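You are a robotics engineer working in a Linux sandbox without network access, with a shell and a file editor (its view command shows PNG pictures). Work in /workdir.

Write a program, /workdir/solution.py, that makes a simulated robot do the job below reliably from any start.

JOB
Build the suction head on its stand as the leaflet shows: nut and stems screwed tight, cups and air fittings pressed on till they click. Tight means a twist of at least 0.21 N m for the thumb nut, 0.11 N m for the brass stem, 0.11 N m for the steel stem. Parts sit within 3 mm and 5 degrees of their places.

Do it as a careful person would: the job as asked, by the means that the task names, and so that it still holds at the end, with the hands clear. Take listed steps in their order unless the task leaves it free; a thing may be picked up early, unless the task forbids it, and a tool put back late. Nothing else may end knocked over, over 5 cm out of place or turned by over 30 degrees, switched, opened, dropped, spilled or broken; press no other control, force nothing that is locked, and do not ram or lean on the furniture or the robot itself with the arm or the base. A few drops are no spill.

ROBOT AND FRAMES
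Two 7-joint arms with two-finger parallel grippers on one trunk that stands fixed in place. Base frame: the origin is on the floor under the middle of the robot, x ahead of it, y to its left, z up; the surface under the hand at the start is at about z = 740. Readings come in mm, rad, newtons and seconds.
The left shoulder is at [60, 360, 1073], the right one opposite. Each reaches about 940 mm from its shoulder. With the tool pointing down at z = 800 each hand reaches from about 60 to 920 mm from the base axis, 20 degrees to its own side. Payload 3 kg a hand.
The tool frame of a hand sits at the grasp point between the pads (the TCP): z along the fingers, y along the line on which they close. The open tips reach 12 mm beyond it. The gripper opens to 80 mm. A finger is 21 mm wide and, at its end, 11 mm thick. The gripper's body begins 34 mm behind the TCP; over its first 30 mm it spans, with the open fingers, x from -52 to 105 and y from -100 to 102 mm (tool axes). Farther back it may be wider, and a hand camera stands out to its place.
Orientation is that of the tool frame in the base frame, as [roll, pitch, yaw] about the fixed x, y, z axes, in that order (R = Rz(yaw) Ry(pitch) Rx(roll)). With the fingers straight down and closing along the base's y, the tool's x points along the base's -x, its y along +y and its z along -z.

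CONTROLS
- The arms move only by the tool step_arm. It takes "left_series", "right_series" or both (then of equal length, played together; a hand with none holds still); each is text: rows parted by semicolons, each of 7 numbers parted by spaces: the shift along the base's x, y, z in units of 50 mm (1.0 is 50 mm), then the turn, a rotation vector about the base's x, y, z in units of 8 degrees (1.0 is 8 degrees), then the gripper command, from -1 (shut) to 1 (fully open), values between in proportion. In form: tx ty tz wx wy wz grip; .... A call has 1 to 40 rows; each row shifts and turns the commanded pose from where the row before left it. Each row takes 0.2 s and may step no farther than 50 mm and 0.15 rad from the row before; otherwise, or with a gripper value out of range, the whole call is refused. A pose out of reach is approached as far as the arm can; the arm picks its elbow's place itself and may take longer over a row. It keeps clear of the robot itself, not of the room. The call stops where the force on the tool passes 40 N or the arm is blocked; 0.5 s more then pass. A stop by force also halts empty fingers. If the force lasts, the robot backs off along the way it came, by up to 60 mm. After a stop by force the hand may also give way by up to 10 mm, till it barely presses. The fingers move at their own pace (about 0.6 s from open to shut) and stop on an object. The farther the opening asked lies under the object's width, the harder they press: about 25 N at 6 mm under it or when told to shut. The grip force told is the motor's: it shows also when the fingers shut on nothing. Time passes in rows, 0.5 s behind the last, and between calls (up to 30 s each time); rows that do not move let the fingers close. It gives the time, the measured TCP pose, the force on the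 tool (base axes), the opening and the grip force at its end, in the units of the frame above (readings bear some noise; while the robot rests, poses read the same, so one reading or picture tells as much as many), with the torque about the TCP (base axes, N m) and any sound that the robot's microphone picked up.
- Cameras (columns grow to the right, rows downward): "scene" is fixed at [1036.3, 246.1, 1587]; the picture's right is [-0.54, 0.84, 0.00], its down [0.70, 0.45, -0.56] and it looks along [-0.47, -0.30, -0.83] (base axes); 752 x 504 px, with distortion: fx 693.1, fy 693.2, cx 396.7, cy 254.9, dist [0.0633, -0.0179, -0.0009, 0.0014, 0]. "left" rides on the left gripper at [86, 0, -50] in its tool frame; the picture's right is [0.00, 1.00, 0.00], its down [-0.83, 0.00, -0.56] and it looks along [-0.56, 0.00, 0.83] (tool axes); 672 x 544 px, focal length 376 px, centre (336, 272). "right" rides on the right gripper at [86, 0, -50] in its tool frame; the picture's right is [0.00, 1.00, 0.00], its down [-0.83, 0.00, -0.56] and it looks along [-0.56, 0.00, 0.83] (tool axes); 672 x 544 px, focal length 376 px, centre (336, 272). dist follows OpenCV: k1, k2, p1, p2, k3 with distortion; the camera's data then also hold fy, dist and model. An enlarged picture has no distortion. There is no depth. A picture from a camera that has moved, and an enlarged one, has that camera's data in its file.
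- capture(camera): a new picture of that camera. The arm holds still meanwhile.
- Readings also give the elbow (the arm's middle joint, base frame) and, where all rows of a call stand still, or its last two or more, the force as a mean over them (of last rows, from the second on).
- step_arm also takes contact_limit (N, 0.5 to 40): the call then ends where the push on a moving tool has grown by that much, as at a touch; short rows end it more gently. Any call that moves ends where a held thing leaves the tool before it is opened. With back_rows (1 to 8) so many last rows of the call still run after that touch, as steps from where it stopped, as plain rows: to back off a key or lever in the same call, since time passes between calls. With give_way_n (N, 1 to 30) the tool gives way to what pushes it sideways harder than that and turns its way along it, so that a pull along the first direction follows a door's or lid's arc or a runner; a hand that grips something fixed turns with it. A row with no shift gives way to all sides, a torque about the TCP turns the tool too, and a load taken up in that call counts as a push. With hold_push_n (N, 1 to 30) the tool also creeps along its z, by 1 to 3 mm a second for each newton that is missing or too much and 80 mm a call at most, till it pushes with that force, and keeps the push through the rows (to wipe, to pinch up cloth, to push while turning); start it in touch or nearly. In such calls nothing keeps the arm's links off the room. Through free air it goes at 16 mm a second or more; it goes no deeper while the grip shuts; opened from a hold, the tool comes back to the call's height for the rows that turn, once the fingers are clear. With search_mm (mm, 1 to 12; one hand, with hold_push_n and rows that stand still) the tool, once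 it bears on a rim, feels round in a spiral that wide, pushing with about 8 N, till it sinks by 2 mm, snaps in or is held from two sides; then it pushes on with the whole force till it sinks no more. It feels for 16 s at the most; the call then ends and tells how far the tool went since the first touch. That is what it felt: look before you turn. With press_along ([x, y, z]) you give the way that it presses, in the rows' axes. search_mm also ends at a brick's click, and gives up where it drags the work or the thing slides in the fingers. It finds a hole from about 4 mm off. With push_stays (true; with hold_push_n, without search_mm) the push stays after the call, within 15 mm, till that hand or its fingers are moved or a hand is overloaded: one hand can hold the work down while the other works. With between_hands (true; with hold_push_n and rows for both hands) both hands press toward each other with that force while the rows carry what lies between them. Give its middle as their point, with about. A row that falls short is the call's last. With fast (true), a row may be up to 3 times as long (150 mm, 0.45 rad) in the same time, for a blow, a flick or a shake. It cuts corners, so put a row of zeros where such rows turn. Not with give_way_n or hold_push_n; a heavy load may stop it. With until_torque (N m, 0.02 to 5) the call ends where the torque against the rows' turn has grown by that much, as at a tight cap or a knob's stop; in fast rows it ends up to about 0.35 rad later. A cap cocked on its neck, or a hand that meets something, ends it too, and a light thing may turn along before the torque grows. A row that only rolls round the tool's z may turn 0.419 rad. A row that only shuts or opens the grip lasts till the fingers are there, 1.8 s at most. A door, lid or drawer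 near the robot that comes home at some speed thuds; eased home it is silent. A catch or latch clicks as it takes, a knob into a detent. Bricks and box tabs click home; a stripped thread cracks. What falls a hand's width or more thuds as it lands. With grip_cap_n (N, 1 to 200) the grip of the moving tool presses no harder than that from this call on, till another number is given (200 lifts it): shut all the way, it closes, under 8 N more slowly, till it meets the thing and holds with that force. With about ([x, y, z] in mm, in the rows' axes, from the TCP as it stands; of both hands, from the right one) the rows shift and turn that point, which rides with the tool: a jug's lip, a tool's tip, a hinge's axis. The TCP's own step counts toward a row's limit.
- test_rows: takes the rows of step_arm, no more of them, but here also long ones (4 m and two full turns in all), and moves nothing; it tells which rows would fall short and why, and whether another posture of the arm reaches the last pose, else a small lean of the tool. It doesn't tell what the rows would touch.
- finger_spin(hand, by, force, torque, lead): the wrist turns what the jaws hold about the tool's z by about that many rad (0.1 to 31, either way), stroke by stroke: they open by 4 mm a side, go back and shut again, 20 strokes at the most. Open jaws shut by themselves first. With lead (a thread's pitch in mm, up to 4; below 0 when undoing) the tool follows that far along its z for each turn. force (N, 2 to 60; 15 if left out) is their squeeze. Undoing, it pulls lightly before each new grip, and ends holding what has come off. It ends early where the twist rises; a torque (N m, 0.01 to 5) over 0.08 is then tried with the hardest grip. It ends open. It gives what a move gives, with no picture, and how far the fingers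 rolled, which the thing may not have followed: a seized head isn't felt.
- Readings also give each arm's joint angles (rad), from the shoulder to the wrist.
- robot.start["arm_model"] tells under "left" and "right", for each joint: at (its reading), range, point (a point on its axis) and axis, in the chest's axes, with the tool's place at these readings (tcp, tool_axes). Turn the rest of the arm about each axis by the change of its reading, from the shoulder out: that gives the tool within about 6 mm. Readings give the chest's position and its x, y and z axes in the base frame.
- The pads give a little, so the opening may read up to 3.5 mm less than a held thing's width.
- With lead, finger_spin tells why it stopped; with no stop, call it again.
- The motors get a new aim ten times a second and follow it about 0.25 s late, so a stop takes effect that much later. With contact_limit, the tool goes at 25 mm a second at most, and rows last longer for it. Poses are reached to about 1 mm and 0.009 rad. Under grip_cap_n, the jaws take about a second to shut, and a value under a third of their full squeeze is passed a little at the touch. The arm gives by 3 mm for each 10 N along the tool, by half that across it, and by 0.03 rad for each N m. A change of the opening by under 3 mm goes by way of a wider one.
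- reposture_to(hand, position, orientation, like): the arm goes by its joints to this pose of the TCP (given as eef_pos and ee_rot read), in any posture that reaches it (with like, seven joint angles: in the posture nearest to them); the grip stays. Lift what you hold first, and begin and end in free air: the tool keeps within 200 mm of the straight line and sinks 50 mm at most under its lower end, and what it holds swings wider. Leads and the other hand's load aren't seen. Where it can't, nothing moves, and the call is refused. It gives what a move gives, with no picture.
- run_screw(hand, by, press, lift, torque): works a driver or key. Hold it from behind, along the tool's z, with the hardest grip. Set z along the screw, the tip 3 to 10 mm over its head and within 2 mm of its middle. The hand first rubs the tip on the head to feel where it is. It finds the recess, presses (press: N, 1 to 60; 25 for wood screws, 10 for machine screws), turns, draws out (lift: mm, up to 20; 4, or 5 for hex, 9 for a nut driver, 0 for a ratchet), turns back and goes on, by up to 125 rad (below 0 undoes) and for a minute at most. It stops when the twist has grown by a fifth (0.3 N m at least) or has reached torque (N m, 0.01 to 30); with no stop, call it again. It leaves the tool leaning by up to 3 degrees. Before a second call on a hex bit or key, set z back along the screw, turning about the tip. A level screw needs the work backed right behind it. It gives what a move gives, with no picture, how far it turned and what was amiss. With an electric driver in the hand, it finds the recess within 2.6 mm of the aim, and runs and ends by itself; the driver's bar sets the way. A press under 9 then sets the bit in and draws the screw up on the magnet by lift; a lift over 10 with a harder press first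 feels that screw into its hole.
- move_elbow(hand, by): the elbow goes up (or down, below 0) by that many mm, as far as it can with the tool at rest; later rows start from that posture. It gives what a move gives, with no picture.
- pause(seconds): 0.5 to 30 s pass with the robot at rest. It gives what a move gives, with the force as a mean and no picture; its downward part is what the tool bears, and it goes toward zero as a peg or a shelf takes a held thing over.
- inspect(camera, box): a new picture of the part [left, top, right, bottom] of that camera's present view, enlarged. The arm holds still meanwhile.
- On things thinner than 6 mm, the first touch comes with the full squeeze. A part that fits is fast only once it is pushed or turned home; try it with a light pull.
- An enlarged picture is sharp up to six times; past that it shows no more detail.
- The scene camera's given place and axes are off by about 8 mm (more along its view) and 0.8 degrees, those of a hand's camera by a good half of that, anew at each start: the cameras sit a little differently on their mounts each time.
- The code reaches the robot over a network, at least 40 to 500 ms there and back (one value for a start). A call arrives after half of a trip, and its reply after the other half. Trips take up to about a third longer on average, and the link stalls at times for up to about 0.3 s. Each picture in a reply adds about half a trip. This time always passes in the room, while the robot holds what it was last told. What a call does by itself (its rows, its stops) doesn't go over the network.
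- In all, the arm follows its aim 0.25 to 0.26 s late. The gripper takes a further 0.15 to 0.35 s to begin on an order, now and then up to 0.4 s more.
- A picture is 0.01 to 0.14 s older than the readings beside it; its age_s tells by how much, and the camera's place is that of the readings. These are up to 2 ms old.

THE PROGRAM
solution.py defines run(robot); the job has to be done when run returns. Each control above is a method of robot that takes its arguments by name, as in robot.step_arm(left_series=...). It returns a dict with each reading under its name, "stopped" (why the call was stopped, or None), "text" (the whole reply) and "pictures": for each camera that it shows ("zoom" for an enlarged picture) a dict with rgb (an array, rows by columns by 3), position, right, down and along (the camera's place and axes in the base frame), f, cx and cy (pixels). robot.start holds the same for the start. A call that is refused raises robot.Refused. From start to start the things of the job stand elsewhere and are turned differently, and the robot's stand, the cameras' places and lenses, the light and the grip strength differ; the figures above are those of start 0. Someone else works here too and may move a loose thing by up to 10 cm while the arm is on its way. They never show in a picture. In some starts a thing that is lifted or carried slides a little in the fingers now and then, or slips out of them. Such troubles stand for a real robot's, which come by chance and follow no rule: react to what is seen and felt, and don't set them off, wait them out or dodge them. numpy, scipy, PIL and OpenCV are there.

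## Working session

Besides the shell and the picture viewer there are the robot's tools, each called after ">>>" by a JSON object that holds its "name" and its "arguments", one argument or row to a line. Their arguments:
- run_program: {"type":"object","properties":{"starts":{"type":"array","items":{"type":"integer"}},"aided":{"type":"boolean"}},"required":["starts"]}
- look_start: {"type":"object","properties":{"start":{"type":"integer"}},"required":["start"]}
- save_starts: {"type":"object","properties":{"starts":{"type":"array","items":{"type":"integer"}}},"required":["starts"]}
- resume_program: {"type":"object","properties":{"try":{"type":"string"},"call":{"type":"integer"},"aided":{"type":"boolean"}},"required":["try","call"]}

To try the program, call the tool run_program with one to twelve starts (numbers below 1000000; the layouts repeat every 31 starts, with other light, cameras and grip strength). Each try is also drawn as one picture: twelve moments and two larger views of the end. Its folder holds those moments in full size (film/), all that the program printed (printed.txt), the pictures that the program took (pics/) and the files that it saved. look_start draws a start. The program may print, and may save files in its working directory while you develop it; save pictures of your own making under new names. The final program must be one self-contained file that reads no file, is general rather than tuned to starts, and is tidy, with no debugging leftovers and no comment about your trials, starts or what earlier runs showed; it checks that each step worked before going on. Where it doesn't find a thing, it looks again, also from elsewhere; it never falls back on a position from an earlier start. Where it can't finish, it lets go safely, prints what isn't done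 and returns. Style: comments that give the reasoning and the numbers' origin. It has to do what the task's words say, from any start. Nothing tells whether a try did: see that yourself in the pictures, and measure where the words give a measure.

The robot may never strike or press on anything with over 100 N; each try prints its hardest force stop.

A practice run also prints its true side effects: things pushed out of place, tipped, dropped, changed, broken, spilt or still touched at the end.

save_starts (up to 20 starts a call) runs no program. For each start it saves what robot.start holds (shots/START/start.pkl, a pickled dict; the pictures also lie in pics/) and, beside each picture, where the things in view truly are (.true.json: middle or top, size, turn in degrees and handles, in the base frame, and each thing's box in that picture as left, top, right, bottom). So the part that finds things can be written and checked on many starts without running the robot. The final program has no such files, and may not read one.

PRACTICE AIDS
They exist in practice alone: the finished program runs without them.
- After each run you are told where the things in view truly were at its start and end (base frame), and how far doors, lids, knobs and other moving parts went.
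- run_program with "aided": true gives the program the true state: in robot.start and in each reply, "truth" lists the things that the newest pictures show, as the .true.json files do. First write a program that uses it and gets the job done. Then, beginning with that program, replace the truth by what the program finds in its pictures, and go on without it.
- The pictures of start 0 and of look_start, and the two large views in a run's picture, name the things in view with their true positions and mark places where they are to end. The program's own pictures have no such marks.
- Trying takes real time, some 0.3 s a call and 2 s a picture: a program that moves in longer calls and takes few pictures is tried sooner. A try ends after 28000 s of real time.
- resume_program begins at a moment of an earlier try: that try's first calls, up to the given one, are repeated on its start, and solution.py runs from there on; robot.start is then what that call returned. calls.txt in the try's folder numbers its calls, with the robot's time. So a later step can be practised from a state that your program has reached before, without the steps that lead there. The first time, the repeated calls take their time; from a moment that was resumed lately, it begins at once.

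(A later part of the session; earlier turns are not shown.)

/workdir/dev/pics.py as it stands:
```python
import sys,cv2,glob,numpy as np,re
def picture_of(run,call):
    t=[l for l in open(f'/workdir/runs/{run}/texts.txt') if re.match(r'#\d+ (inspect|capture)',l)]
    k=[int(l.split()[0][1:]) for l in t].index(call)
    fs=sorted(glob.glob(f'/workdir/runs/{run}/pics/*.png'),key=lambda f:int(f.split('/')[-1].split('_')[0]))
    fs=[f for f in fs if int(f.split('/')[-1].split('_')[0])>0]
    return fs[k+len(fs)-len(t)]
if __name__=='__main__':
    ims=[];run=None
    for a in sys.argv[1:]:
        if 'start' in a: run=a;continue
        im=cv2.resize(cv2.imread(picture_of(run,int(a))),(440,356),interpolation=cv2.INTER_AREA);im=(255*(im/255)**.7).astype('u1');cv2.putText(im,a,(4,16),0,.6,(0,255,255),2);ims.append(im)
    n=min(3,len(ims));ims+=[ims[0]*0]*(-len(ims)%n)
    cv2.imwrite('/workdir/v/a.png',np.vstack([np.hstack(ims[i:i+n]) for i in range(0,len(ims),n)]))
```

>>> {"name": "run_program", "arguments": {
  "starts": [78,80,81,82,83,84,85,87,88,89,91,92]
}}

```text
start 78: the program ran to its end; ended at 1202 s after 370 calls; force stops 0; side effects: none; picture: runs/037_start78/film.png
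truly, at the start (base frame, mm): tool flange middle [676.0, 239.0, 772.0], turned 18.0 degrees; spacer middle [742.0, 359.0, 747.0], turned 84.0 degrees; tool arm middle [730.0, 111.0, 745.0], turned -156.0 degrees; thick washer middle [498.0, 233.0, 744.0], turned 84.0 degrees; brass stem middle [833.0, 82.0, 770.0], turned -95.0 degrees; suction cup middle [629.0, 18.0, 753.0], turned 158.0 degrees; steel stem middle [417.0, 9.0, 770.0], turned 46.0 degrees; suction cup middle [481.0, -31.0, 753.0], turned 145.0 degrees; air fitting middle [642.0, -106.0, 754.0], turned -121.0 degrees; air fitting middle [510.0, 52.0, 764.0], turned -152.0 degrees; thumb nut middle [836.0, 266.0, 749.0], turned 87.0 degrees; leaflet middle [824.0, -138.0, 873.0], turned -141.0 degrees
truly, at the end (base frame, mm): tool flange middle [590.0, 166.0, 802.0], turned 44.0 degrees; spacer middle [590.0, 167.0, 795.0], turned -137.0 degrees; tool arm middle [536.0, 113.0, 807.0], turned -135.0 degrees; thick washer middle [590.0, 166.0, 816.0], turned 85.0 degrees; brass stem middle [526.0, 103.0, 834.0], turned 11.0 degrees; suction cup middle [526.0, 103.0, 869.0], turned 158.0 degrees; steel stem middle [473.0, 49.0, 834.0], turned 54.0 degrees; suction cup middle [473.0, 49.0, 869.0], turned 115.0 degrees; air fitting middle [553.0, 130.0, 819.0], turned -32.0 degrees; air fitting middle [500.0, 76.0, 819.0], turned 31.0 degrees; thumb nut middle [590.0, 166.0, 829.0], turned 49.0 degrees
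The head stays 0.7 degrees off the stand's line.
The suction head is built.

start 80: the program ran to its end; ended at 1738 s after 544 calls; force stops 0; side effects: none; picture: runs/037_start80/film.png
truly, at the start (base frame, mm): tool flange middle [827.0, 102.0, 772.0], turned 116.0 degrees; spacer middle [793.0, -63.0, 747.0], turned -9.0 degrees; tool arm middle [678.0, -170.0, 745.0], turned 162.0 degrees; thick washer middle [630.0, -30.0, 744.0], turned -107.0 degrees; brass stem middle [327.0, 21.0, 770.0], turned 73.0 degrees; suction cup middle [723.0, -119.0, 753.0], turned 63.0 degrees; steel stem middle [316.0, -122.0, 770.0], turned -30.0 degrees; suction cup middle [352.0, -189.0, 753.0], turned -35.0 degrees; air fitting middle [477.0, -16.0, 747.0], turned -178.0 degrees; air fitting middle [538.0, -61.0, 754.0], turned -156.0 degrees; thumb nut middle [692.0, 133.0, 749.0], turned -61.0 degrees; leaflet middle [537.0, -363.0, 873.0], turned 174.0 degrees; seal carton middle [875.0, -375.0, 755.0], turned -178.0 degrees
truly, at the end (base frame, mm): tool flange middle [635.0, 50.0, 802.0], turned 179.0 degrees; spacer middle [635.0, 50.0, 795.0], turned -1.0 degrees; tool arm middle [559.0, 50.0, 807.0], turned 180.0 degrees; thick washer middle [635.0, 50.0, 816.0], turned -104.0 degrees; brass stem middle [545.0, 50.0, 834.0], turned 89.0 degrees; suction cup middle [545.0, 50.0, 869.0], turned 93.0 degrees; steel stem middle [469.0, 50.0, 834.0], turned -10.0 degrees; suction cup middle [469.0, 50.0, 869.0], turned -20.0 degrees; air fitting middle [507.0, 50.0, 819.0], turned -86.0 degrees; air fitting middle [583.0, 50.0, 819.0], turned -66.0 degrees; thumb nut middle [635.0, 50.0, 829.0], turned -72.0 degrees; leaflet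 middle [537.0, -363.0, 873.0], turned 174.0 degrees
The suction head is built.

start 81: the program ran to its end; ended at 1210 s after 356 calls; force stops 0; side effects: none; picture: runs/037_start81/film.png
truly, at the start (base frame, mm): tool flange middle [698.0, 211.0, 772.0], turned -105.0 degrees; spacer middle [828.0, 190.0, 747.0], turned 82.0 degrees; tool arm middle [814.0, -60.0, 745.0], turned -139.0 degrees; thick washer middle [770.0, -1.0, 744.0], turned 109.0 degrees; brass stem middle [568.0, 109.0, 770.0], turned -121.0 degrees; suction cup middle [711.0, 58.0, 753.0], turned 117.0 degrees; steel stem middle [589.0, 40.0, 780.0], turned -118.0 degrees; suction cup middle [653.0, -32.0, 753.0], turned 126.0 degrees; air fitting middle [640.0, -250.0, 754.0], turned 131.0 degrees; air fitting middle [397.0, -104.0, 754.0], turned 100.0 degrees; thumb nut middle [856.0, 277.0, 749.0], turned 10.0 degrees; leaflet middle [899.0, -259.0, 873.0], turned -135.0 degrees
truly, at the end (base frame, mm): tool flange middle [661.0, 96.0, 802.0], turned 44.0 degrees; spacer middle [661.0, 96.0, 795.0], turned -136.0 degrees; tool arm middle [607.0, 42.0, 807.0], turned -135.0 degrees; thick washer middle [661.0, 96.0, 816.0], turned 33.0 degrees; brass stem middle [597.0, 33.0, 834.0], turned -151.0 degrees; suction cup middle [597.0, 33.0, 869.0], turned -123.0 degrees; steel stem middle [543.0, -21.0, 834.0], turned -98.0 degrees; suction cup middle [543.0, -21.0, 869.0], turned 83.0 degrees; air fitting middle [624.0, 59.0, 819.0], turned 115.0 degrees; air fitting middle [570.0, 6.0, 819.0], turned 144.0 degrees; thumb nut middle [661.0, 96.0, 829.0], turned 31.0 degrees
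The suction head is built.

start 82: the program ran to its end; ended at 1133 s after 378 calls; force stops 0; side effects: none; picture: runs/037_start82/film.png
truly, at the start (base frame, mm): tool flange middle [752.0, 39.0, 772.0], turned -73.0 degrees; spacer middle [845.0, -75.0, 747.0], turned 37.0 degrees; tool arm middle [735.0, -202.0, 745.0], turned -170.0 degrees; thick washer middle [854.0, 54.0, 744.0], turned -137.0 degrees; brass stem middle [622.0, -103.0, 770.0], turned 123.0 degrees; suction cup middle [607.0, 62.0, 753.0], turned -85.0 degrees; steel stem middle [520.0, -4.0, 780.0], turned 102.0 degrees; suction cup middle [516.0, -146.0, 753.0], turned -65.0 degrees; air fitting middle [420.0, -230.0, 754.0], turned 155.0 degrees; air fitting middle [510.0, 39.0, 764.0], turned -114.0 degrees; thumb nut middle [535.0, -183.0, 749.0], turned 173.0 degrees; leaflet middle [566.0, -399.0, 873.0], turned -172.0 degrees; seal carton middle [875.0, -425.0, 755.0], turned -178.0 degrees; seal carton middle [872.0, -482.0, 755.0], turned 177.0 degrees; seal carton middle [875.0, -539.0, 755.0], turned -179.0 degrees
truly, at the end (base frame, mm): tool flange middle [635.0, 0.0, 802.0], turned -1.0 degrees; spacer middle [636.0, 0.0, 795.0], turned -2.0 degrees; tool arm middle [559.0, 0.0, 807.0], turned 180.0 degrees; thick washer middle [636.0, -1.0, 816.0], turned -8.0 degrees; brass stem middle [546.0, 0.0, 834.0], turned 93.0 degrees; suction cup middle [546.0, 0.0, 869.0], turned 125.0 degrees; steel stem middle [470.0, 0.0, 834.0], turned 29.0 degrees; suction cup middle [470.0, 0.0, 869.0], turned -155.0 degrees; air fitting middle [584.0, 0.0, 819.0], turned -99.0 degrees; air fitting middle [508.0, 0.0, 819.0], turned 77.0 degrees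; thumb nut middle [635.0, 0.0, 829.0], turned 162.0 degrees; leaflet middle [566.0, -399.0, 873.0], turned -172.0 degrees
The suction head is built.

start 83: the program ran to its end; ended at 1466 s after 468 calls; force stops 0; side effects: none; picture: runs/037_start83/film.png
truly, at the start (base frame, mm): tool flange middle [780.0, 172.0, 772.0], turned -31.0 degrees; spacer middle [889.0, 61.0, 747.0], turned -19.0 degrees; tool arm middle [766.0, -37.0, 745.0], turned -90.0 degrees; thick washer middle [696.0, 196.0, 744.0], turned 63.0 degrees; brass stem middle [626.0, 172.0, 770.0], turned -76.0 degrees; suction cup middle [586.0, -70.0, 753.0], turned 56.0 degrees; steel stem middle [585.0, 14.0, 780.0], turned 14.0 degrees; suction cup middle [749.0, 7.0, 763.0], turned -105.0 degrees; air fitting middle [409.0, -62.0, 754.0], turned -94.0 degrees; air fitting middle [613.0, 44.0, 764.0], turned -50.0 degrees; thumb nut middle [818.0, 300.0, 749.0], turned -92.0 degrees; leaflet middle [888.0, -248.0, 873.0], turned -135.0 degrees
truly, at the end (base frame, mm): tool flange middle [661.0, 96.0, 802.0], turned 44.0 degrees; spacer middle [661.0, 96.0, 795.0], turned -136.0 degrees; tool arm middle [608.0, 41.0, 807.0], turned -135.0 degrees; thick washer middle [661.0, 95.0, 816.0], turned 109.0 degrees; brass stem middle [598.0, 32.0, 834.0], turned -90.0 degrees; suction cup middle [598.0, 32.0, 869.0], turned -155.0 degrees; steel stem middle [544.0, -22.0, 834.0], turned 32.0 degrees; suction cup middle [544.0, -22.0, 869.0], turned -107.0 degrees; air fitting middle [625.0, 59.0, 819.0], turned 41.0 degrees; air fitting middle [571.0, 5.0, 819.0], turned -35.0 degrees; thumb nut middle [661.0, 96.0, 829.0], turned -145.0 degrees
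The suction head is built.

start 84: the program ran to its end; ended at 1167 s after 321 calls; force stops 0; side effects: none; picture: runs/037_start84/film.png
truly, at the start (base frame, mm): tool flange middle [637.0, 79.0, 772.0], turned 165.0 degrees; spacer middle [842.0, 24.0, 747.0], turned -81.0 degrees; tool arm middle [664.0, -133.0, 745.0], turned -51.0 degrees; thick washer middle [406.0, -254.0, 744.0], turned 116.0 degrees; brass stem middle [548.0, -161.0, 770.0], turned 55.0 degrees; suction cup middle [363.0, -54.0, 753.0], turned 100.0 degrees; steel stem middle [543.0, 79.0, 770.0], turned 99.0 degrees; suction cup middle [624.0, -94.0, 763.0], turned 72.0 degrees; air fitting middle [323.0, -254.0, 754.0], turned -52.0 degrees; air fitting middle [489.0, -241.0, 754.0], turned -80.0 degrees; thumb nut middle [744.0, 64.0, 749.0], turned -100.0 degrees; leaflet middle [590.0, -410.0, 873.0], turned -176.0 degrees; seal carton middle [875.0, -425.0, 755.0], turned -178.0 degrees; seal carton middle [872.0, -482.0, 755.0], turned 177.0 degrees
truly, at the end (base frame, mm): tool flange middle [635.0, 0.0, 802.0], turned 179.0 degrees; spacer middle [635.0, -1.0, 795.0], turned -1.0 degrees; tool arm middle [559.0, 0.0, 807.0], turned 180.0 degrees; thick washer middle [635.0, 0.0, 816.0], turned 145.0 degrees; brass stem middle [545.0, 0.0, 834.0], turned 71.0 degrees; suction cup middle [545.0, 0.0, 869.0], turned 130.0 degrees; steel stem middle [469.0, 1.0, 834.0], turned 92.0 degrees; suction cup middle [469.0, 1.0, 869.0], turned 27.0 degrees; air fitting middle [507.0, 0.0, 819.0], turned -97.0 degrees; air fitting middle [583.0, 0.0, 819.0], turned 25.0 degrees; thumb nut middle [635.0, 0.0, 829.0], turned -111.0 degrees; leaflet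 middle [590.0, -410.0, 873.0], turned -176.0 degrees
The suction head is built.

start 85: the program ran to its end; ended at 1251 s after 382 calls; force stops 0; side effects: none; picture: runs/037_start85/film.png
truly, at the start (base frame, mm): tool flange middle [674.0, 302.0, 772.0], turned -131.0 degrees; spacer middle [787.0, 284.0, 747.0], turned 177.0 degrees; tool arm middle [807.0, 178.0, 745.0], turned -135.0 degrees; thick washer middle [522.0, 185.0, 744.0], turned -163.0 degrees; brass stem middle [447.0, 152.0, 751.0], turned 45.0 degrees; suction cup middle [806.0, 74.0, 753.0], turned -172.0 degrees; steel stem middle [552.0, -219.0, 770.0], turned 85.0 degrees; suction cup middle [520.0, 189.0, 757.0], turned 46.0 degrees; air fitting middle [578.0, 42.0, 754.0], turned -11.0 degrees; air fitting middle [668.0, -49.0, 754.0], turned -92.0 degrees; thumb nut middle [708.0, 224.0, 749.0], turned -134.0 degrees
truly, at the end (base frame, mm): tool flange middle [591.0, 166.0, 802.0], turned -136.0 degrees; spacer middle [591.0, 166.0, 795.0], turned 43.0 degrees; tool arm middle [537.0, 112.0, 807.0], turned -135.0 degrees; thick washer middle [591.0, 166.0, 816.0], turned 8.0 degrees; brass stem middle [527.0, 102.0, 834.0], turned 64.0 degrees; suction cup middle [527.0, 102.0, 869.0], turned -67.0 degrees; steel stem middle [474.0, 49.0, 834.0], turned 86.0 degrees; suction cup middle [474.0, 49.0, 869.0], turned 40.0 degrees; air fitting middle [501.0, 76.0, 819.0], turned 169.0 degrees; air fitting middle [554.0, 129.0, 819.0], turned 28.0 degrees; thumb nut middle [591.0, 166.0, 829.0], turned 169.0 degrees
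The suction head is built.

start 87: the program ran to its end; ended at 1039 s after 328 calls; force stops 1, the hardest at 40 N; side effects: none; picture: runs/037_start87/film.png
truly, at the start (base frame, mm): tool flange middle [633.0, 48.0, 772.0], turned 41.0 degrees; spacer middle [790.0, 339.0, 747.0], turned -66.0 degrees; tool arm middle [721.0, 1.0, 745.0], turned -125.0 degrees; thick washer middle [688.0, 120.0, 744.0], turned 51.0 degrees; brass stem middle [720.0, 186.0, 770.0], turned -13.0 degrees; suction cup middle [498.0, -120.0, 769.0], turned -163.0 degrees; steel stem middle [493.0, -30.0, 770.0], turned 80.0 degrees; suction cup middle [751.0, 14.0, 763.0], turned -176.0 degrees; air fitting middle [535.0, 124.0, 764.0], turned -175.0 degrees; air fitting middle [477.0, 131.0, 754.0], turned -54.0 degrees; thumb nut middle [795.0, 190.0, 749.0], turned -129.0 degrees; leaflet middle [842.0, -169.0, 873.0], turned -142.0 degrees
truly, at the end (base frame, mm): tool flange middle [591.0, 166.0, 802.0], turned 45.0 degrees; spacer middle [591.0, 166.0, 795.0], turned 43.0 degrees; tool arm middle [537.0, 112.0, 807.0], turned -135.0 degrees; thick washer middle [591.0, 166.0, 816.0], turned -25.0 degrees; brass stem middle [527.0, 102.0, 834.0], turned -42.0 degrees; suction cup middle [527.0, 102.0, 869.0], turned -148.0 degrees; steel stem middle [474.0, 49.0, 834.0], turned 94.0 degrees; suction cup middle [474.0, 49.0, 869.0], turned -176.0 degrees; air fitting middle [501.0, 75.0, 820.0], turned 131.0 degrees; air fitting middle [554.0, 129.0, 819.0], turned -145.0 degrees; thumb nut middle [591.0, 166.0, 829.0], turned -168.0 degrees
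The suction head is built.

start 88: the program ran to its end; ended at 1161 s after 424 calls; force stops 0; side effects: none; picture: runs/037_start88/film.png
truly, at the start (base frame, mm): tool flange middle [861.0, -7.0, 772.0], turned -14.0 degrees; spacer middle [750.0, 15.0, 747.0], turned 100.0 degrees; tool arm middle [702.0, -143.0, 745.0], turned 173.0 degrees; thick washer middle [550.0, -164.0, 744.0], turned 105.0 degrees; brass stem middle [581.0, -56.0, 770.0], turned -169.0 degrees; suction cup middle [597.0, 110.0, 752.0], turned 29.0 degrees; steel stem middle [569.0, 46.0, 780.0], turned -159.0 degrees; suction cup middle [373.0, -89.0, 769.0], turned 168.0 degrees; air fitting middle [543.0, -47.0, 754.0], turned 156.0 degrees; air fitting middle [343.0, 94.0, 754.0], turned -171.0 degrees; thumb nut middle [659.0, -50.0, 749.0], turned -35.0 degrees; leaflet middle [577.0, -356.0, 873.0], turned -171.0 degrees
truly, at the end (base frame, mm): tool flange middle [554.0, -94.0, 772.0], turned 1.0 degrees; spacer middle [554.0, -95.0, 765.0], turned -179.0 degrees; tool arm middle [477.0, -94.0, 782.0], turned -180.0 degrees; thick washer middle [553.0, -94.0, 787.0], turned 147.0 degrees; brass stem middle [526.0, -52.0, 751.0], turned -40.0 degrees; suction cup middle [597.0, 110.0, 752.0], turned 29.0 degrees; steel stem middle [360.0, 36.0, 770.0], turned 141.0 degrees; suction cup middle [373.0, -89.0, 769.0], turned 168.0 degrees; air fitting middle [525.0, -15.0, 747.0], turned -152.0 degrees; air fitting middle [343.0, 94.0, 754.0], turned -171.0 degrees; thumb nut middle [554.0, -94.0, 807.0], turned -103.0 degrees; leaflet middle [577.0, -356.0, 873.0], turned -171.0 degrees
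Giving up: the thumb nut is nowhere to be seen.
Not done: thumb nut, brass stem, steel stem, black cup, orange cup, inner air fitting, outer air fitting

start 89: the program ran to its end; ended at 1221 s after 384 calls; force stops 0; side effects: none; picture: runs/037_start89/film.png
truly, at the start (base frame, mm): tool flange middle [811.0, 63.0, 772.0], turned -165.0 degrees; spacer middle [854.0, -104.0, 747.0], turned 63.0 degrees; tool arm middle [593.0, -209.0, 745.0], turned -165.0 degrees; thick washer middle [783.0, -152.0, 744.0], turned 99.0 degrees; brass stem middle [722.0, -136.0, 770.0], turned -27.0 degrees; suction cup middle [427.0, -112.0, 769.0], turned -140.0 degrees; steel stem middle [354.0, -18.0, 770.0], turned 70.0 degrees; suction cup middle [748.0, -5.0, 753.0], turned 0.0 degrees; air fitting middle [374.0, 23.0, 754.0], turned -3.0 degrees; air fitting middle [608.0, -39.0, 764.0], turned -2.0 degrees; thumb nut middle [762.0, -68.0, 749.0], turned -167.0 degrees; leaflet middle [562.0, -376.0, 873.0], turned 179.0 degrees
truly, at the end (base frame, mm): tool flange middle [635.0, 0.0, 802.0], turned -1.0 degrees; spacer middle [636.0, 0.0, 795.0], turned -1.0 degrees; tool arm middle [559.0, 0.0, 807.0], turned 180.0 degrees; thick washer middle [635.0, 0.0, 816.0], turned 143.0 degrees; brass stem middle [545.0, 0.0, 834.0], turned -12.0 degrees; suction cup middle [545.0, 0.0, 869.0], turned -140.0 degrees; steel stem middle [469.0, 0.0, 834.0], turned 108.0 degrees; suction cup middle [469.0, 0.0, 869.0], turned 43.0 degrees; air fitting middle [583.0, 0.0, 819.0], turned -108.0 degrees; air fitting middle [507.0, 0.0, 819.0], turned 57.0 degrees; thumb nut middle [635.0, 0.0, 829.0], turned -177.0 degrees; leaflet middle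 [562.0, -376.0, 873.0], turned 179.0 degrees
The suction head is built.

start 91: the program ran to its end; ended at 2129 s after 761 calls; force stops 0; side effects: none; picture: runs/037_start91/film.png
truly, at the start (base frame, mm): tool flange middle [847.0, -151.0, 772.0], turned 30.0 degrees; spacer middle [878.0, 56.0, 747.0], turned -55.0 degrees; tool arm middle [671.0, -59.0, 745.0], turned -146.0 degrees; thick washer middle [359.0, 66.0, 744.0], turned -93.0 degrees; brass stem middle [495.0, 26.0, 780.0], turned 153.0 degrees; suction cup middle [684.0, -12.0, 760.0], turned 126.0 degrees; steel stem middle [510.0, 120.0, 770.0], turned 116.0 degrees; suction cup middle [616.0, -130.0, 749.0], turned 30.0 degrees; air fitting middle [416.0, 126.0, 754.0], turned -158.0 degrees; air fitting middle [529.0, -170.0, 754.0], turned -29.0 degrees; thumb nut middle [607.0, 121.0, 749.0], turned 111.0 degrees; leaflet middle [565.0, -339.0, 873.0], turned -170.0 degrees; seal carton middle [875.0, -375.0, 755.0], turned -178.0 degrees; seal carton middle [872.0, -432.0, 755.0], turned 177.0 degrees
truly, at the end (base frame, mm): tool flange middle [635.0, 50.0, 802.0], turned -1.0 degrees; spacer middle [635.0, 50.0, 795.0], turned -2.0 degrees; tool arm middle [559.0, 50.0, 807.0], turned 180.0 degrees; thick washer middle [636.0, 50.0, 816.0], turned -127.0 degrees; brass stem middle [545.0, 50.0, 834.0], turned -43.0 degrees; suction cup middle [357.0, -207.0, 752.0], turned -46.0 degrees; steel stem middle [469.0, 50.0, 834.0], turned 122.0 degrees; suction cup middle [616.0, -130.0, 749.0], turned 30.0 degrees; air fitting middle [416.0, 126.0, 754.0], turned -158.0 degrees; air fitting middle [529.0, -170.0, 754.0], turned -29.0 degrees;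 thumb nut middle [635.0, 50.0, 829.0], turned 89.0 degrees; leaflet middle [565.0, -339.0, 873.0], turned -170.0 degrees
CRASH 
              ~~~~~~~~^^^^^^^^^^^^^^^^^^^^^^
  File "solution.py", line 1181, in ask
    reply = getattr(self.robot, control)(**arguments)
  File "solution.py", line 2517, in f
    if Spy.calls>760: raise KeyError('dev limit')
                      ^^^^^^^^^^^^^^^^^^^^^^^^^^^
KeyError: 'dev limit'

start 92: the program ran to its end; ended at 1146 s after 416 calls; force stops 0; side effects: none; picture: runs/037_start92/film.png
truly, at the start (base frame, mm): tool flange middle [897.0, 84.0, 772.0], turned 42.0 degrees; spacer middle [722.0, 125.0, 747.0], turned -69.0 degrees; tool arm middle [729.0, -156.0, 745.0], turned -177.0 degrees; thick washer middle [650.0, 130.0, 744.0], turned -121.0 degrees; brass stem middle [660.0, -89.0, 770.0], turned -40.0 degrees; suction cup middle [772.0, 125.0, 753.0], turned 177.0 degrees; steel stem middle [601.0, -61.0, 770.0], turned -102.0 degrees; suction cup middle [568.0, 51.0, 763.0], turned -35.0 degrees; air fitting middle [392.0, 115.0, 754.0], turned -59.0 degrees; air fitting middle [593.0, 122.0, 754.0], turned 30.0 degrees; thumb nut middle [829.0, -28.0, 749.0], turned 90.0 degrees; leaflet middle [613.0, -351.0, 873.0], turned 171.0 degrees
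truly, at the end (base frame, mm): tool flange middle [685.0, 50.0, 802.0], turned 179.0 degrees; spacer middle [686.0, 50.0, 795.0], turned 0.0 degrees; tool arm middle [609.0, 49.0, 807.0], turned -179.0 degrees; thick washer middle [686.0, 50.0, 816.0], turned -96.0 degrees; brass stem middle [595.0, 49.0, 834.0], turned -10.0 degrees; suction cup middle [595.0, 49.0, 869.0], turned -168.0 degrees; steel stem middle [519.0, 48.0, 834.0], turned -79.0 degrees; suction cup middle [519.0, 47.0, 870.0], turned 18.0 degrees; air fitting middle [633.0, 49.0, 819.0], turned 17.0 degrees; air fitting middle [558.0, 48.0, 820.0], turned -97.0 degrees; thumb nut middle [685.0, 50.0, 829.0], turned -114.0 degrees; leaflet middle [613.0, -351.0, 873.0], turned 171.0 degrees
The head stays 0.6 degrees off the stand's line.
The suction head is built.
```

```bash
cd /workdir; cat dev/lg.sh dev/sb.sh dev/tx.sh; dev/lg.sh 037_start88 | awk '/thumb nut/{f=1} f' | grep -v "^[0-9]* *search" | cut -c1-220 | head -70
```

```text
#!/bin/bash
# lg.sh run [pattern]
grep '^\[' /workdir/runs/$1/log.txt | grep -v CHECKP | grep -E "${2:-.}" | sed -E 's/ cpu=[0-9]+//; s/ +/ /g' | sed -E "s/\(([-0-9.]+)\)/\1/g" | cut -c1-${W:-170}
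#!/bin/bash
# sb.sh run n pattern: log without repeats
W=${W:-150} /workdir/dev/lg.sh $1 "${3:-SETB|aside|>>|gone|at seat|plan.*None|CRASH}" | sed -E 's/ t=[0-9]+//; s/\(\[/[/g; s/\]\)/]/g; s/ ,/,/g' | awk '{k=$0; sub(/^[^ ]* /,"",k); if(!(k in s)) print; s[k]=1}' | head -${2:-12}
#!/bin/bash
# tx.sh run from to [side]
python3 - "$@" <<'P'
import sys,re
run,a,b=sys.argv[1],int(sys.argv[2]),int(sys.argv[3])
for blk in ('\n'+open(f'/workdir/runs/{run}/texts.txt').read()).split('\n#')[1:]:
    L=blk.strip().split('\n');n=int(L[0].split()[0])
    if a<=n<=b:
        side='right' if 'right' in L[0] else 'left';o='left' if side=='right' else 'right'
        print('#'+re.sub(r"'\w+_series': '([^']*)'",lambda m:'rows '+(m.group(1).split('...')[-1] if '...' in m.group(1) else m.group(1).replace('0.00000','0')),L[0]),' | '.join(l.replace(side+'_','').replace('; the commanded pose','~').split('~')[0] for l in L[1:] if not l.startswith((o+'_','chest',o+' joints',side+' joints')) and not any(k in l for k in('elbow:','joint angles','_moment:' if len(sys.argv)<5 else 'zz'))))
P
[28 t=40] search thumb nut 0.661 [659.5 -50.12 739.57] 0.000
[28 t=40] search brass stem 0.472 [581.62 -55.43 739.26] 0.000
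[28 t=40] search orange cup 0.655 [373.14 -89.27 754.92] 0.000
[28 t=40] search black cup 0.422 [ 289.35 -149.92 744.15] 0.675
[28 t=40] search inner air fitting 0.465 [343.42 92.73 740.17] 0.000
[28 t=40] search outer air fitting 0.401 [543.19 -46.65 740.23] 0.000
[28 t=40] search steel stem 0.422 [568.27 40.69 748.05] 0.000
[28 t=40] search washer 0.562 [ 550.94 -164.35 739.35] 0.000
[28 t=40] plan tool flange None
[28 t=40] aside tool flange 12 ('left', 4.71, ([-0.56, 0. , -0.83]), ([ 0. , 0. , 60.5]), ([ 472. , -204. , 739.98]), 0.0, 0.0, (21.8, ([ 0., 0., 50.])))
[30 t=78] sight tool flange [-0.27 -1.02 -0. ] -0.007 0.847 0.540
[33 t=84] width 6.800 7.800 [ 1.34 1.29 -0.23] 200
[35 t=87] hold tool flange 0.000 [-0. -0. -0.19] 0.002 0.712 0.424 6.800
[35 t=87] hold tool flange -1.500 [ 0. -0. 0.51] 0.008 0.724 0.437 6.800
[38 t=97] put down tool flange [ 0.16 -0.25 -0.34] [-0.5 -0.3 -0.7] True
[41 t=101] sight tool flange [-0.05 0.01 -0. ] 0.010 0.800 0.547
[41 t=101] plan tool flange ('left', 0.1, ([ 0., 0., -1.]), 0, ([ 0., 0., 38.]), (21.8, ([ 0., 0., 50.])), (21.8, ([ 0., 0., 50.])))
[43 t=110] sight tool flange [ 0.21 -0.2 -0. ] -0.002 0.752 0.564
[46 t=116] width 7.300 7.800 [ 0.78 -0.06 -1.18] 200
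[48 t=119] hold tool flange 0.000 [ 0. -0. 0.33] -0.012 0.647 0.532 7.300
[48 t=119] hold tool flange -1.500 [0. 0. 0.49] -0.013 0.652 0.531 7.300
[50 t=124] hold tool flange 0.000 [ 0. -0. 0.12] -0.002 0.750 0.506 7.300
[50 t=124] hold tool flange -1.500 [ 0. -0. 0.26] -0.002 0.697 0.504 7.300
[52 t=129] lower tool flange [-0.44 0.02 6.44] [ 0.4 0.5 -1.4] True
[53 t=147] search [-0.94 -1.08 0.64] [0.3 1.43 6.18] None
[57 t=152] head [-0.39 0.1 -0. ] 0.000 -0.000 0.803
[58 t=152] sight tool flange [-0.53 0.11 -0. ] -0.022 0.785 0.438
[58 t=152] plan spacer ('left', 0.13, ([ 0., 0., -1.]), 0, ([ 0. , 0. , 14.5]), (65.8, ([ 0., 0., 61.])), (65.8, ([ 0., 0., 61.])))
[60 t=157] sight spacer [ 0.52 -0.25 -0. ] 0.003 0.694 0.573
[63 t=164] width 51.000 51.800 [ 0.95 0.31 -0.27] 200
[65 t=167] hold spacer 0.000 [-0. 0. 0.04] -0.001 0.596 0.539 51.000
[68 t=172] head [-0.33 0.09 -0. ] -0.000 -0.000 0.853
[69 t=172] hold spacer 0.000 [-0. -0. -0.] 0.000 0.589 0.550 51.000
[71 t=179] lower spacer [ 0.8 -0.23 -0.07] [ 0.3 0.2 -0.4] True
[75 t=184] head [ 0.38 -0.45 -0. ] -0.000 -0.000 0.850
[76 t=184] sight spacer [ 0.88 -0.85 -0. ] -0.008 0.738 0.555
[76 t=184] aside steel stem 8 ('left', 0.67, ([ 0., 0., -1.]), ([ 0. , 0. , 31.5]), ([360. , 36. , 739.98]), 0.0, 0.0, (31.6, ([ 0., 0., 50.])))
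[78 t=188] sight steel stem [0.49 5.58 0. ] -0.000 0.722 0.540
[78 t=188] aside steel stem 8 ('left', 0.67, ([ 0., 0., -1.]), ([ 0. , 0. , 31.5]), ([360. , 36. , 739.98]), 0.0, 0.0, (31.6, ([ 0., 0., 50.])))
[80 t=190] sight steel stem [ 0.15 -0.08 0. ] 0.000 0.815 0.534
[83 t=196] width 17.200 17.600 [0.09 0.02 1.05] 200
[85 t=198] hold steel stem 0.000 [0. 0. 0.26] -0.000 0.587 0.446 17.200
[85 t=198] hold steel stem -1.500 [0. 0. 0.36] -0.000 0.571 0.437 17.200
[88 t=207] put down steel stem [-0.3 0.37 -0.17] [-0.7 -0.3 -0.4] True
[91 t=211] sight steel stem [-0.12 1.07 0. ] -0.000 0.838 0.474
[91 t=211] plan tool arm ('left', 1.19, ([-0.3 , 0. , -0.96]), 67, ([ 0. , 0. , 15.87]), (59.181000000000004, ([ 0., 0., 50.])), (59.181000000000004, ([ 0., 0., 50.])))
[94 t=217] sight tool arm [-0.65 -0.95 -0. ] -0.001 0.912 0.537
[97 t=224] width 45.100 45.181 [ 0.38 0.11 -0.65] 200
[99 t=226] hold arm [-0.27 0.02 -1. ] [ 0.28 -8.43 1.98] 0.765 -5 -0.160 45.100
[104 t=234] stud [-0.37 0.34 -0.44] -0.002 0.871
[106 t=235] hold arm [0.34 0.02 0.26] [-0.27 11.03 -0.23] 0.824 0 0 45.100
[108 t=239] dip [ 1.14 -0.98 28.11] [-0.76 0.65 0.4 ] False
[109 t=239] hold arm [-0.07 -0.03 0.28] [0.95 4.93 0.45] 0.919 0 0 45.100
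[110 t=243] lower tool arm [-0.54 0.54 -0.51] [-0.2 0.1 -1.2] True
[114 t=247] head [ 0.35 0.39 -0. ] -0.000 0.003 0.881
[116 t=247] sight tool arm [ 0.32 0.3 -0. ] -0.001 0.883 0.509
[116 t=247] plan washer ('left', 0.0, ([ 0., 0., -1.]), 0, ([ 0. , 0. , 13.3]), (45.8, ([ 0., 0., 50.])), (45.8, ([ 0., 0., 50.])))
[118 t=252] sight washer [-0.61 0.33 -0. ] -0.000 0.956 0.479
[121 t=258] width 28.700 31.800 [ 2.27 -1.79 -1.05] 200
[124 t=263] SETBACK the washer has slipped
[131 t=276] search black cup 0.179 [ 548.52 -165.62 765.94] 3.005
[131 t=276] search washer 0.656 [ 551.53 -163.76 739.69] 0.000
[131 t=276] plan washer ('left', 0.0, ([ 0., 0., -1.]), 0, ([ 0. , 0. , 13.3]), (45.8, ([ 0., 0., 50.])), (45.8, ([ 0., 0., 50.])))
[133 t=284] sight washer [-0.2 0.41 -0. ] -0.000 0.919 0.473
[136 t=290] width 28.600 31.800 [-1.73 -0.96 0.31] 200
[138 t=293] hold washer 0.000 [0. 0. 0.66] 0.000 0.721 0.493 28.600
[141 t=296] head [ 0.21 0.42 -0. ] 0.003 0.001 0.939
[142 t=296] hold washer 0.000 [ 0. -0. 0.58] 0.000 0.146 0.197 28.800
[142 t=296] hold washer 4.500 [ 0. 0. -4.74] 0.000 0.798 0.489 28.800
[142 t=296] SETBACK the washer has slid in the fingers
```

```bash
cd /workdir; W=230 dev/lg.sh 037_start88 | awk -F'[[ ]' '$2>=142' | grep -v "search \(black\|steel\|inner\|outer\|brass\|orange\)" | head -60
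```

```text
[142 t=296] hold washer 0.000 [ 0. -0. 0.58] 0.000 0.146 0.197 28.800
[142 t=296] hold washer 4.500 [ 0. 0. -4.74] 0.000 0.798 0.489 28.800
[142 t=296] SETBACK the washer has slid in the fingers
[145 t=304] put down washer [-1.03 -0.09 -0.37] [-0.4 -0.4 0.2] True
[148 t=308] sight washer [ 0.22 0.62 -0. ] -0.000 0.934 0.491
[148 t=308] plan washer ('left', 0.0, ([ 0., 0., -1.]), 0, ([ 0. , 0. , 13.3]), (45.8, ([ 0., 0., 50.])), (45.8, ([ 0., 0., 50.])))
[150 t=311] sight washer [-0.14 -0.01 -0. ] -0.000 0.949 0.479
[153 t=317] width 30.500 31.800 [-0.26 0.29 -0.38] 200
[155 t=320] hold washer 0.000 [ 0. 0. -0.13] 0.000 0.683 0.451 30.500
[158 t=324] head [ 0.38 0.38 -0. ] 0.001 0.001 0.929
[159 t=324] hold washer 0.000 [ 0. 0. -0.1] 0.000 0.715 0.475 30.500
[161 t=330] lower washer [ 0.21 0.14 -0.13] [1.1 0.5 0.9] False
[165 t=334] head [ 0.27 0.42 -0. ] 0.001 0.001 0.904
[166 t=334] sight washer [ 0.54 0.62 -0. ] -0.000 0.903 0.585
[166 t=334] plan thumb nut ('left', 0.04, ([ 0., 0., -1.]), 0, ([ 0. , 0. , 19.5]), (43.2, ([ 0., 0., 50.])), (43.2, ([ 0., 0., 50.])))
[168 t=338] sight thumb nut [-0.48 -0.03 0. ] 0.000 0.842 0.600
[171 t=344] width 28.700 29.200 [ 0.47 0.55 -0.27] 200
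[173 t=347] hold thumb nut 0.000 [0. 0. 0.43] 0.000 0.180 0.208 28.100
[173 t=347] hold thumb nut 10.500 [ 0. 0. -9.56] 0.000 0.383 0.420 28.100
[176 t=350] head [ 0.05 0.4 -0. ] 0.001 0.002 0.955
[177 t=350] hold thumb nut 0.000 [-0. -0. -0.38] 0.000 0.215 0.224 28.100
[177 t=350] hold thumb nut 7.500 [-0. -0. -9.31] 0.000 0.447 0.438 28.100
[179 t=355] lower thumb nut [-0.97 0.13 16.99] [ 1.1 0.3 -0.4] True
[180 t=373] search [-0.67 0.73 15.59] [ 0.8 -0.75 7.68] None
[181 t=390] search [-3.47 1.53 13.29] [ 0.82 -0.16 7.61] None
[182 t=406] search [-0.07 2.63 11.29] [ 1.34 -0.56 7.65] None
[182 t=406] SETBACK the thumb nut doesn't go in
[184 t=411] SETBACK the left hand fell short
[186 t=414] put down thumb nut [ 1.5 -0.87 55.29] [ 0.6 -1.4 1. ] True
[189 t=417] sight thumb nut [ 1.37 -3.61 -0. ] -0.000 0.406 0.146
[189 t=417] SETBACK the thumb nut isn't where it should be
[195 t=428] gone brass stem
[195 t=428] gone outer air fitting
[195 t=428] search thumb nut 0.213 [510.66 -77.25 748.13] 0.650
[210 t=469] gone orange cup
[210 t=469] search thumb nut 0.259 [ 586.41 -102.14 747.77] 0.694
[216 t=512] gone black cup
[216 t=512] search thumb nut 0.000 None None
[222 t=526] search thumb nut 0.000 None None
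[228 t=546] search thumb nut 0.000 None None
[233 t=562] elbow [ 0.8 0.57 0.27 1.6 -0.3 1.09 -0.86] False None
[235 t=566] search thumb nut 0.000 None None
[241 t=583] search thumb nut 0.000 None None
[247 t=620] search thumb nut 0.000 None None
[253 t=659] search thumb nut 0.000 None None
[259 t=672] search thumb nut 0.223 [ 547.21 -146.12 748.08] 0.647
[265 t=712] search thumb nut 0.000 None None
[271 t=752] search thumb nut 0.000 None None
[277 t=765] search thumb nut 0.000 None None
[290 t=800] calibrated right 0.752 [635.45 50.09 739.57] -3.139 [0.13 0.19 0.03] [-2.13 -1.62 5.87]
[296 t=816] search thumb nut 0.000 None None
[302 t=827] search thumb nut 0.000 None None
[308 t=838] search thumb nut 0.000 None None
[308 t=838] SETBACK the thumb nut is nowhere to be seen
[314 t=851] search thumb nut 0.000 None None
[320 t=867] gone brass stem
[320 t=867] search thumb nut 0.215 [508.66 -96.67 746.33] 0.567
[321 t=886] elbow [ 0.05 0.26 0.41 2.13 -0.26 0.65 -2.54] False None
[337 t=905] search thumb nut 0.248 [ 585.99 -101.99 747.52] 0.673
[342 t=947] search thumb nut 0.000 None None
```

```bash
cd /workdir; dev/tx.sh 037_start88 178 187 | cut -c1-700; python3 dev/pics.py 037_start88 173 177 2>&1 | tail -2
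```

```text
#178 step_arm {rows x5, 'contact_limit': 6} time_s: 353.8 | eef_pos: [634.9, 49.5, 858.2] | ee_rot: [3.138, -0.002, 1.832] | contact_force: [1.0, 1.3, -0.5] | gripper_width: 28.1 | finger_force: 28.1
#179 step_arm {rows .x8, 'contact_limit': 5} time_s: 355.3 | eef_pos: [634.3, 50.3, 856.2] | ee_rot: [3.138, 0.0, 1.832] | contact_force: [1.1, 0.3, -0.4] | gripper_width: 28.1 | finger_force: 27.9 | stopped in row 4 (left hand): the force on the tool changed by as much as was asked
#180 step_arm {rows .x5, 'hold_push_n': 8, 'search_mm': 3, 'press_along': [0, 0, -1]} time_s: 372.6 | eef_pos: [634.6, 50.9, 854.8] | ee_rot: [3.138, 0.0, 1.822] | contact_force: [0.2, -0.5, 7.0] | mean force: [0.8, -0.75, 7.68] | gripper_width: 28.1 | finger_force: 27.7 | the left tool went since the first touch: [0.0, 0.8, -1.4]
#181 step_arm {rows .x5, 'hold_push_n': 8, 'search_mm': 4, 'press_along': [0, 0, -1]} time_s: 389.5 | eef_pos: [631.8, 51.7, 852.5] | ee_rot: [3.126, 0.007, 1.78] | contact_force: [9.1, -2.6, 7.0] | mean force: [0.82, -0.16, 7.61] | gripper_width: 28.2 | finger_force: 28.2 | the left tool went since the first touch: [-2.5, 0.6, -2.4]
#182 step_arm {rows .x5, 'hold_push_n': 8, 'search_mm': 6, 'press_along': [0, 0, -1]} time_s: 406.3 | eef_pos: [635.2, 52.8, 850.5] | ee_rot: [-3.11, -0.014, 1.705] | contact_force: [-0.8, -2.5, 7.6] | mean force: [1.34, -0.56, 7.65] | gripper_width: 28.2 | finger_force: 28.1 | the left tool went since the first touch: [3.2, 1.3, -2.1]
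#183 step_arm {rows x5, 'contact_limit': 15} time_s: 408.8 | eef_pos: [634.2, 53.6, 884.1] | ee_rot: [-3.107, -0.012, 1.705] | contact_force: [-0.2, 0.1, -4.4] | gripper_width: 28.2 | finger_force: 28.2
#184 step_arm {rows x8} time_s: 411.3 | eef_pos: [569.2, -132.5, 821.6] | ee_rot: [-3.14, 0.01, 1.578] | contact_force: [2.4, -4.4, 13.1] | gripper_width: 29.0 | finger_force: 28.0
#185 step_arm {rows x2} time_s: 412.6 | eef_pos: [551.3, -111.3, 813.1] | ee_rot: [3.137, 0.007, 1.568] | contact_force: [-3.5, -4.8, 26.3] | gripper_width: 29.1 | finger_force: 27.3
#186 step_arm {rows x6, 'contact_limit': 6} time_s: 413.8 | eef_pos: [553.5, -109.0, 814.5] | ee_rot: [-3.136, 0.012, 1.569] | contact_force: [0.6, -1.4, 1.0] | gripper_width: 28.7 | finger_force: 27.7 | stopped in row 2 (left hand): the force on the tool changed by as much as was asked
#187 step_arm {rows 0 0 0 0 0 0 0.08000, 'grip_cap_n': 200} time_s: 415.5 | eef_pos: [553.6, -108.6, 814.6] | ee_rot: [-3.133, 0.012, 1.571] | contact_force: [-0.9, -0.2, 0.1] | mean force: [-0.46, 0.14, -0.7] | gripper_width: 43.7 | finger_force: 0.1
```

View /workdir/v/a.png

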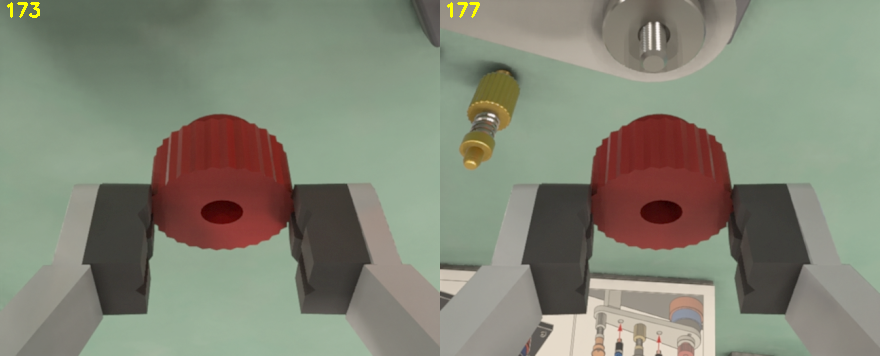

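```bash
cd /workdir; W=210 dev/lg.sh 037_start91 "SETB|aside|gone|plan|examined|shove|width|put down" | head -90 | cut -c1-210
```

```text
[28 t=39] plan tool flange ('right', 2.18, ([-0.3 , 0. , -0.96]), 0, ([ 0. , 0. , 38.5]), (21.8, ([ 0., 0., 50.])), (21.8, ([ 0., 0., 50.])))
[46 t=108] width 7.100 7.800 [-1.62 2.07 -0.11] 200
[58 t=128] plan spacer ('left', 3.4, ([-0.43, 0. , -0.9 ]), 0, ([ 9.5 , 0. , 16.67]), (65.8, ([ 0., 0., 61.])), (65.8, ([ 0., 0., 61.])))
[64 t=150] width 50.900 51.800 [ 0.63 -0.57 0.38] 200
[78 t=174] aside brass stem 8 ('left', 1.2, ([ 0., 0., -1.]), ([ 0. , 0. , 31.5]), ([376. , 4. , 743.74]), 0.0, 0.0, (35.6, ([ 0., 0., 50.])))
[83 t=186] width 20.700 21.600 [-0.27 -1.68 0.48] 200
[88 t=200] put down brass stem [ 0.2 -0.01 -1.73] [ 0.4 0.4 -0.4] False
[97 t=216] examined black cup [-0.02 0.03 -3.49] 2.563 2.559 0.794 0.641
[97 t=216] aside black cup 24 None
[97 t=216] aside black cup 24 None
[97 t=216] aside black cup 24 None
[97 t=216] aside black cup 24 ('right', 7.84, ([-0.91, 0. , 0.42]), ([3. , 0. , 7.1]), ([ 472.01, -191.25, 758.47]), 1.49, 0.0, (42.6, ([ 0., 0., 50.])))
[100 t=230] aside black cup 24 None
[100 t=230] aside black cup 24 None
[100 t=230] aside black cup 24 None
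[100 t=230] aside black cup 24 ('right', 7.45, ([-0.91, 0. , 0.42]), ([3. , 0. , 7.1]), ([ 472.01, -191.25, 758.47]), 1.49, 0.0, (42.6, ([ 0., 0., 50.])))
[102 t=234] SETBACK the black cup isn't where it should be
[115 t=261] examined black cup [-0.02 0.01 0.93] 2.566 2.560 0.799 0.630
[115 t=261] aside black cup 24 None
[115 t=261] aside black cup 24 None
[115 t=261] aside black cup 24 None
[115 t=261] aside black cup 24 ('right', 7.92, ([-0.93, 0. , 0.37]), ([8. , 0. , 5.1]), ([ 472.01, -191.25, 758.47]), 1.49, 0.0, (42.6, ([ 0., 0., 50.])))
[120 t=274] width 27.700 28.600 [-0.45 -0.01 -0.17] 5
[121 t=275] width 26.800 28.600 [-0.45 -0.01 -0.17] 200
[126 t=287] put down black cup [-0.21 1.05 -3.79] [0.1 1.2 1.2] True
[140 t=313] examined orange cup [ 0.74 -0.23 -0.43] 1.424 1.396 0.765 0.640
[140 t=313] aside orange cup 8 None
[140 t=313] aside orange cup 24 None
[140 t=313] aside orange cup 24 ('left', 5.63, ([-0.96, 0. , -0.27]), ([ 3. , 0. , 24.7]), ([ 340.22, -204. , 745.81]), 0.3, 0.0, (37.8, ([ 0., 0., 50.])))
[144 t=330] plan tool arm ('left', 3.0, ([-0.43, 0. , -0.9 ]), 88, ([ 0. , 0. , 16.67]), (55.884, ([ 0., 0., 50.])), (55.884, ([ 0., 0., 50.])))
[147 t=337] SETBACK the tool arm isn't where it should be
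[238 t=499] plan tool arm ('right', 4.79, ([ 0.15, 0. , -0.99]), 88, ([-11. , 0. , 14.73]), (55.884, ([ 0., 0., 50.])), (55.884, ([ 0., 0., 50.])))
[244 t=513] width 39.600 41.884 [-0.69 1.4 -1.01] 200
[246 t=516] SETBACK the tool arm has slid in the fingers
[249 t=526] put down tool arm [-0.11 0.71 0.04] [ 0.1 -0.8 0.5] True
[253 t=530] plan tool arm ('right', 0.59, ([ 0., 0., -1.]), 67, ([ 0. , 0. , 13.3]), (59.181000000000004, ([ 0., 0., 50.])), (59.181000000000004, ([ 0., 0., 50.])))
[259 t=546] width 44.100 45.181 [-1. -0.64 -2.64] 200
[278 t=569] SETBACK the tool arm misses the stud
[282 t=578] put down tool arm [ 0.97 -1.14 -0.56] [ 0.1 0.1 -2. ] True
[286 t=582] plan tool arm ('right', 0.7, ([ 0., 0., -1.]), 67, ([ 0. , 0. , 13.3]), (59.181000000000004, ([ 0., 0., 50.])), (59.181000000000004, ([ 0., 0., 50.])))
[292 t=594] width 44.900 45.181 [ 0.86 1.12 -0.84] 200
[311 t=616] SETBACK the tool arm misses the stud
[315 t=625] put down tool arm [-0.1 -0.66 -0.68] [-0.1 0.1 -1.6] True
[319 t=629] plan tool arm ('right', 0.69, ([ 0., 0., -1.]), 67, ([ 0. , 0. , 13.3]), (59.181000000000004, ([ 0., 0., 50.])), (59.181000000000004, ([ 0., 0., 50.])))
[325 t=640] width 44.100 45.181 [-1.01 -0.87 -1.44] 200
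[344 t=663] plan washer ('right', 0.01, ([ 0., 0., -1.]), 0, ([ 0. , 0. , 13.3]), (45.8, ([ 0., 0., 50.])), (45.8, ([ 0., 0., 50.])))
[349 t=676] width 29.800 31.800 [ 0.24 0.88 -0.47] 200
[362 t=692] plan thumb nut None
[362 t=692] aside thumb nut 7 ('right', 1.42, ([-0.3 , 0. , -0.96]), ([ 0., 0., 20.]), ([664. , -76. , 743.74]), 0.0, 0.0, (43.2, ([ 0., 0., 50.])))
[367 t=707] width 28.600 29.200 [ 1.12 0.91 -0.12] 200
[372 t=718] put down thumb nut [-1.7 -1.33 -1.01] [ 1.2 -0.1 -0.7] True
[375 t=722] plan thumb nut ('right', 0.0, ([ 0., 0., -1.]), 0, ([ 0. , 0. , 19.5]), (43.2, ([ 0., 0., 50.])), (43.2, ([ 0., 0., 50.])))
[380 t=734] width 28.500 29.200 [-0.1 0.06 -0.54] 200
[413 t=979] plan brass stem ('right', 0.01, ([ 0., 0., -1.]), 0, ([ 0. , 0. , 31.5]), (35.6, ([ 0., 0., 50.])), (35.6, ([ 0., 0., 50.])))
[415 t=985] plan brass stem ('right', 0.01, ([ 0., 0., -1.]), 0, ([ 0. , 0. , 31.5]), (35.6, ([ 0., 0., 50.])), (35.6, ([ 0., 0., 50.])))
[420 t=995] width 20.500 21.600 [ 0.26 0.01 -0.54] 200
[446 t=1129] plan steel stem ('right', 0.0, ([ 0., 0., -1.]), 0, ([ 0. , 0. , 31.5]), (31.6, ([ 0., 0., 50.])), (31.6, ([ 0., 0., 50.])))
[451 t=1142] width 16.500 17.600 [0.1 0.09 0.69] 200
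[483 t=1291] examined black cup [0.06 0.14 1.26] 1.143 1.133 0.754 0.604
[483 t=1291] aside black cup 8 None
[483 t=1291] aside black cup 8 None
[483 t=1291] aside black cup 24 None
[483 t=1291] aside black cup 24 ('left', 3.89, ([ 0.78, 0. , -0.62]), ([ 0. , 0. , 26.4]), ([ 341.03, -201.02, 746.37]), 0.33, 0.0, (47.8, ([ 0., 0., 50.])))
[486 t=1317] SETBACK the black cup isn't where it should be
[563 t=1538] examined black cup [-3.62 4.08 -1.38] 1.073 0.938 0.429 0.316
[639 t=1765] examined black cup [-0.36 -0.03 -0.88] 1.156 1.151 0.722 0.512
[639 t=1765] aside black cup 8 None
[639 t=1765] aside black cup 8 None
[639 t=1765] aside black cup 24 None
[639 t=1765] aside black cup 24 ('right', 5.89, ([-0.99, 0. , -0.17]), ([ 9.5, 0. , 25.2]), ([ 341.03, -201.02, 746.37]), 0.33, 0.0, (47.8, ([ 0., 0., 50.])))
[642 t=1786] aside black cup 8 None
[642 t=1786] aside black cup 8 None
[642 t=1786] aside black cup 24 None
[642 t=1786] aside black cup 24 ('left', 4.25, ([ 0.72, 0. , -0.7 ]), ([-9.5, 0. , 20.4]), ([ 389.03, -201.02, 746.37]), 0.33, 0.0, (47.8, ([ 0., 0., 50.])))
[645 t=1806] aside black cup 8 None
[645 t=1806] aside black cup 8 None
[645 t=1806] aside black cup 24 None
[645 t=1806] aside black cup 24 ('right', 5.89, ([-0.99, 0. , -0.17]), ([ 9.5, 0. , 25.2]), ([ 341.03, -201.02, 746.37]), 0.33, 0.0, (47.8, ([ 0., 0., 50.])))
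[651 t=1831] width 31.700 33.800 [-1.01 -0.69 1.29] 5
[652 t=1833] width 31.400 33.800 [-1.01 -0.69 1.29] 200
[657 t=1844] put down black cup [ 0.64 1.35 -4.24] [ 0.3 -0.4 0.1] False
[671 t=1876] examined black cup [0.04 0.02 0.97] 1.170 1.156 0.775 0.607
[671 t=1876] aside black cup 8 None
[671 t=1876] aside black cup 8 None
[671 t=1876] aside black cup 24 ('left', 4.24, ([ 0.64, 0. , -0.76]), ([-9.5, 0. , 20.6]), ([ 389.87, -203.99, 745.07]), 0.17, 0.0, (47.8, ([ 0., 0., 50.])))
[674 t=1898] aside black cup 8 None
[674 t=1898] aside black cup 8 None
[674 t=1898] aside black cup 24 ('left', 3.31, ([ 0.68, 0. , -0.73]), ([-6. , 0. , 23.8]), ([ 374.5 , -218.49, 745.07]), 0.17, 0.0, (47.8, ([ 0., 0., 50.])))
[676 t=1907] aside black cup 8 None
[676 t=1907] aside black cup 8 None
```

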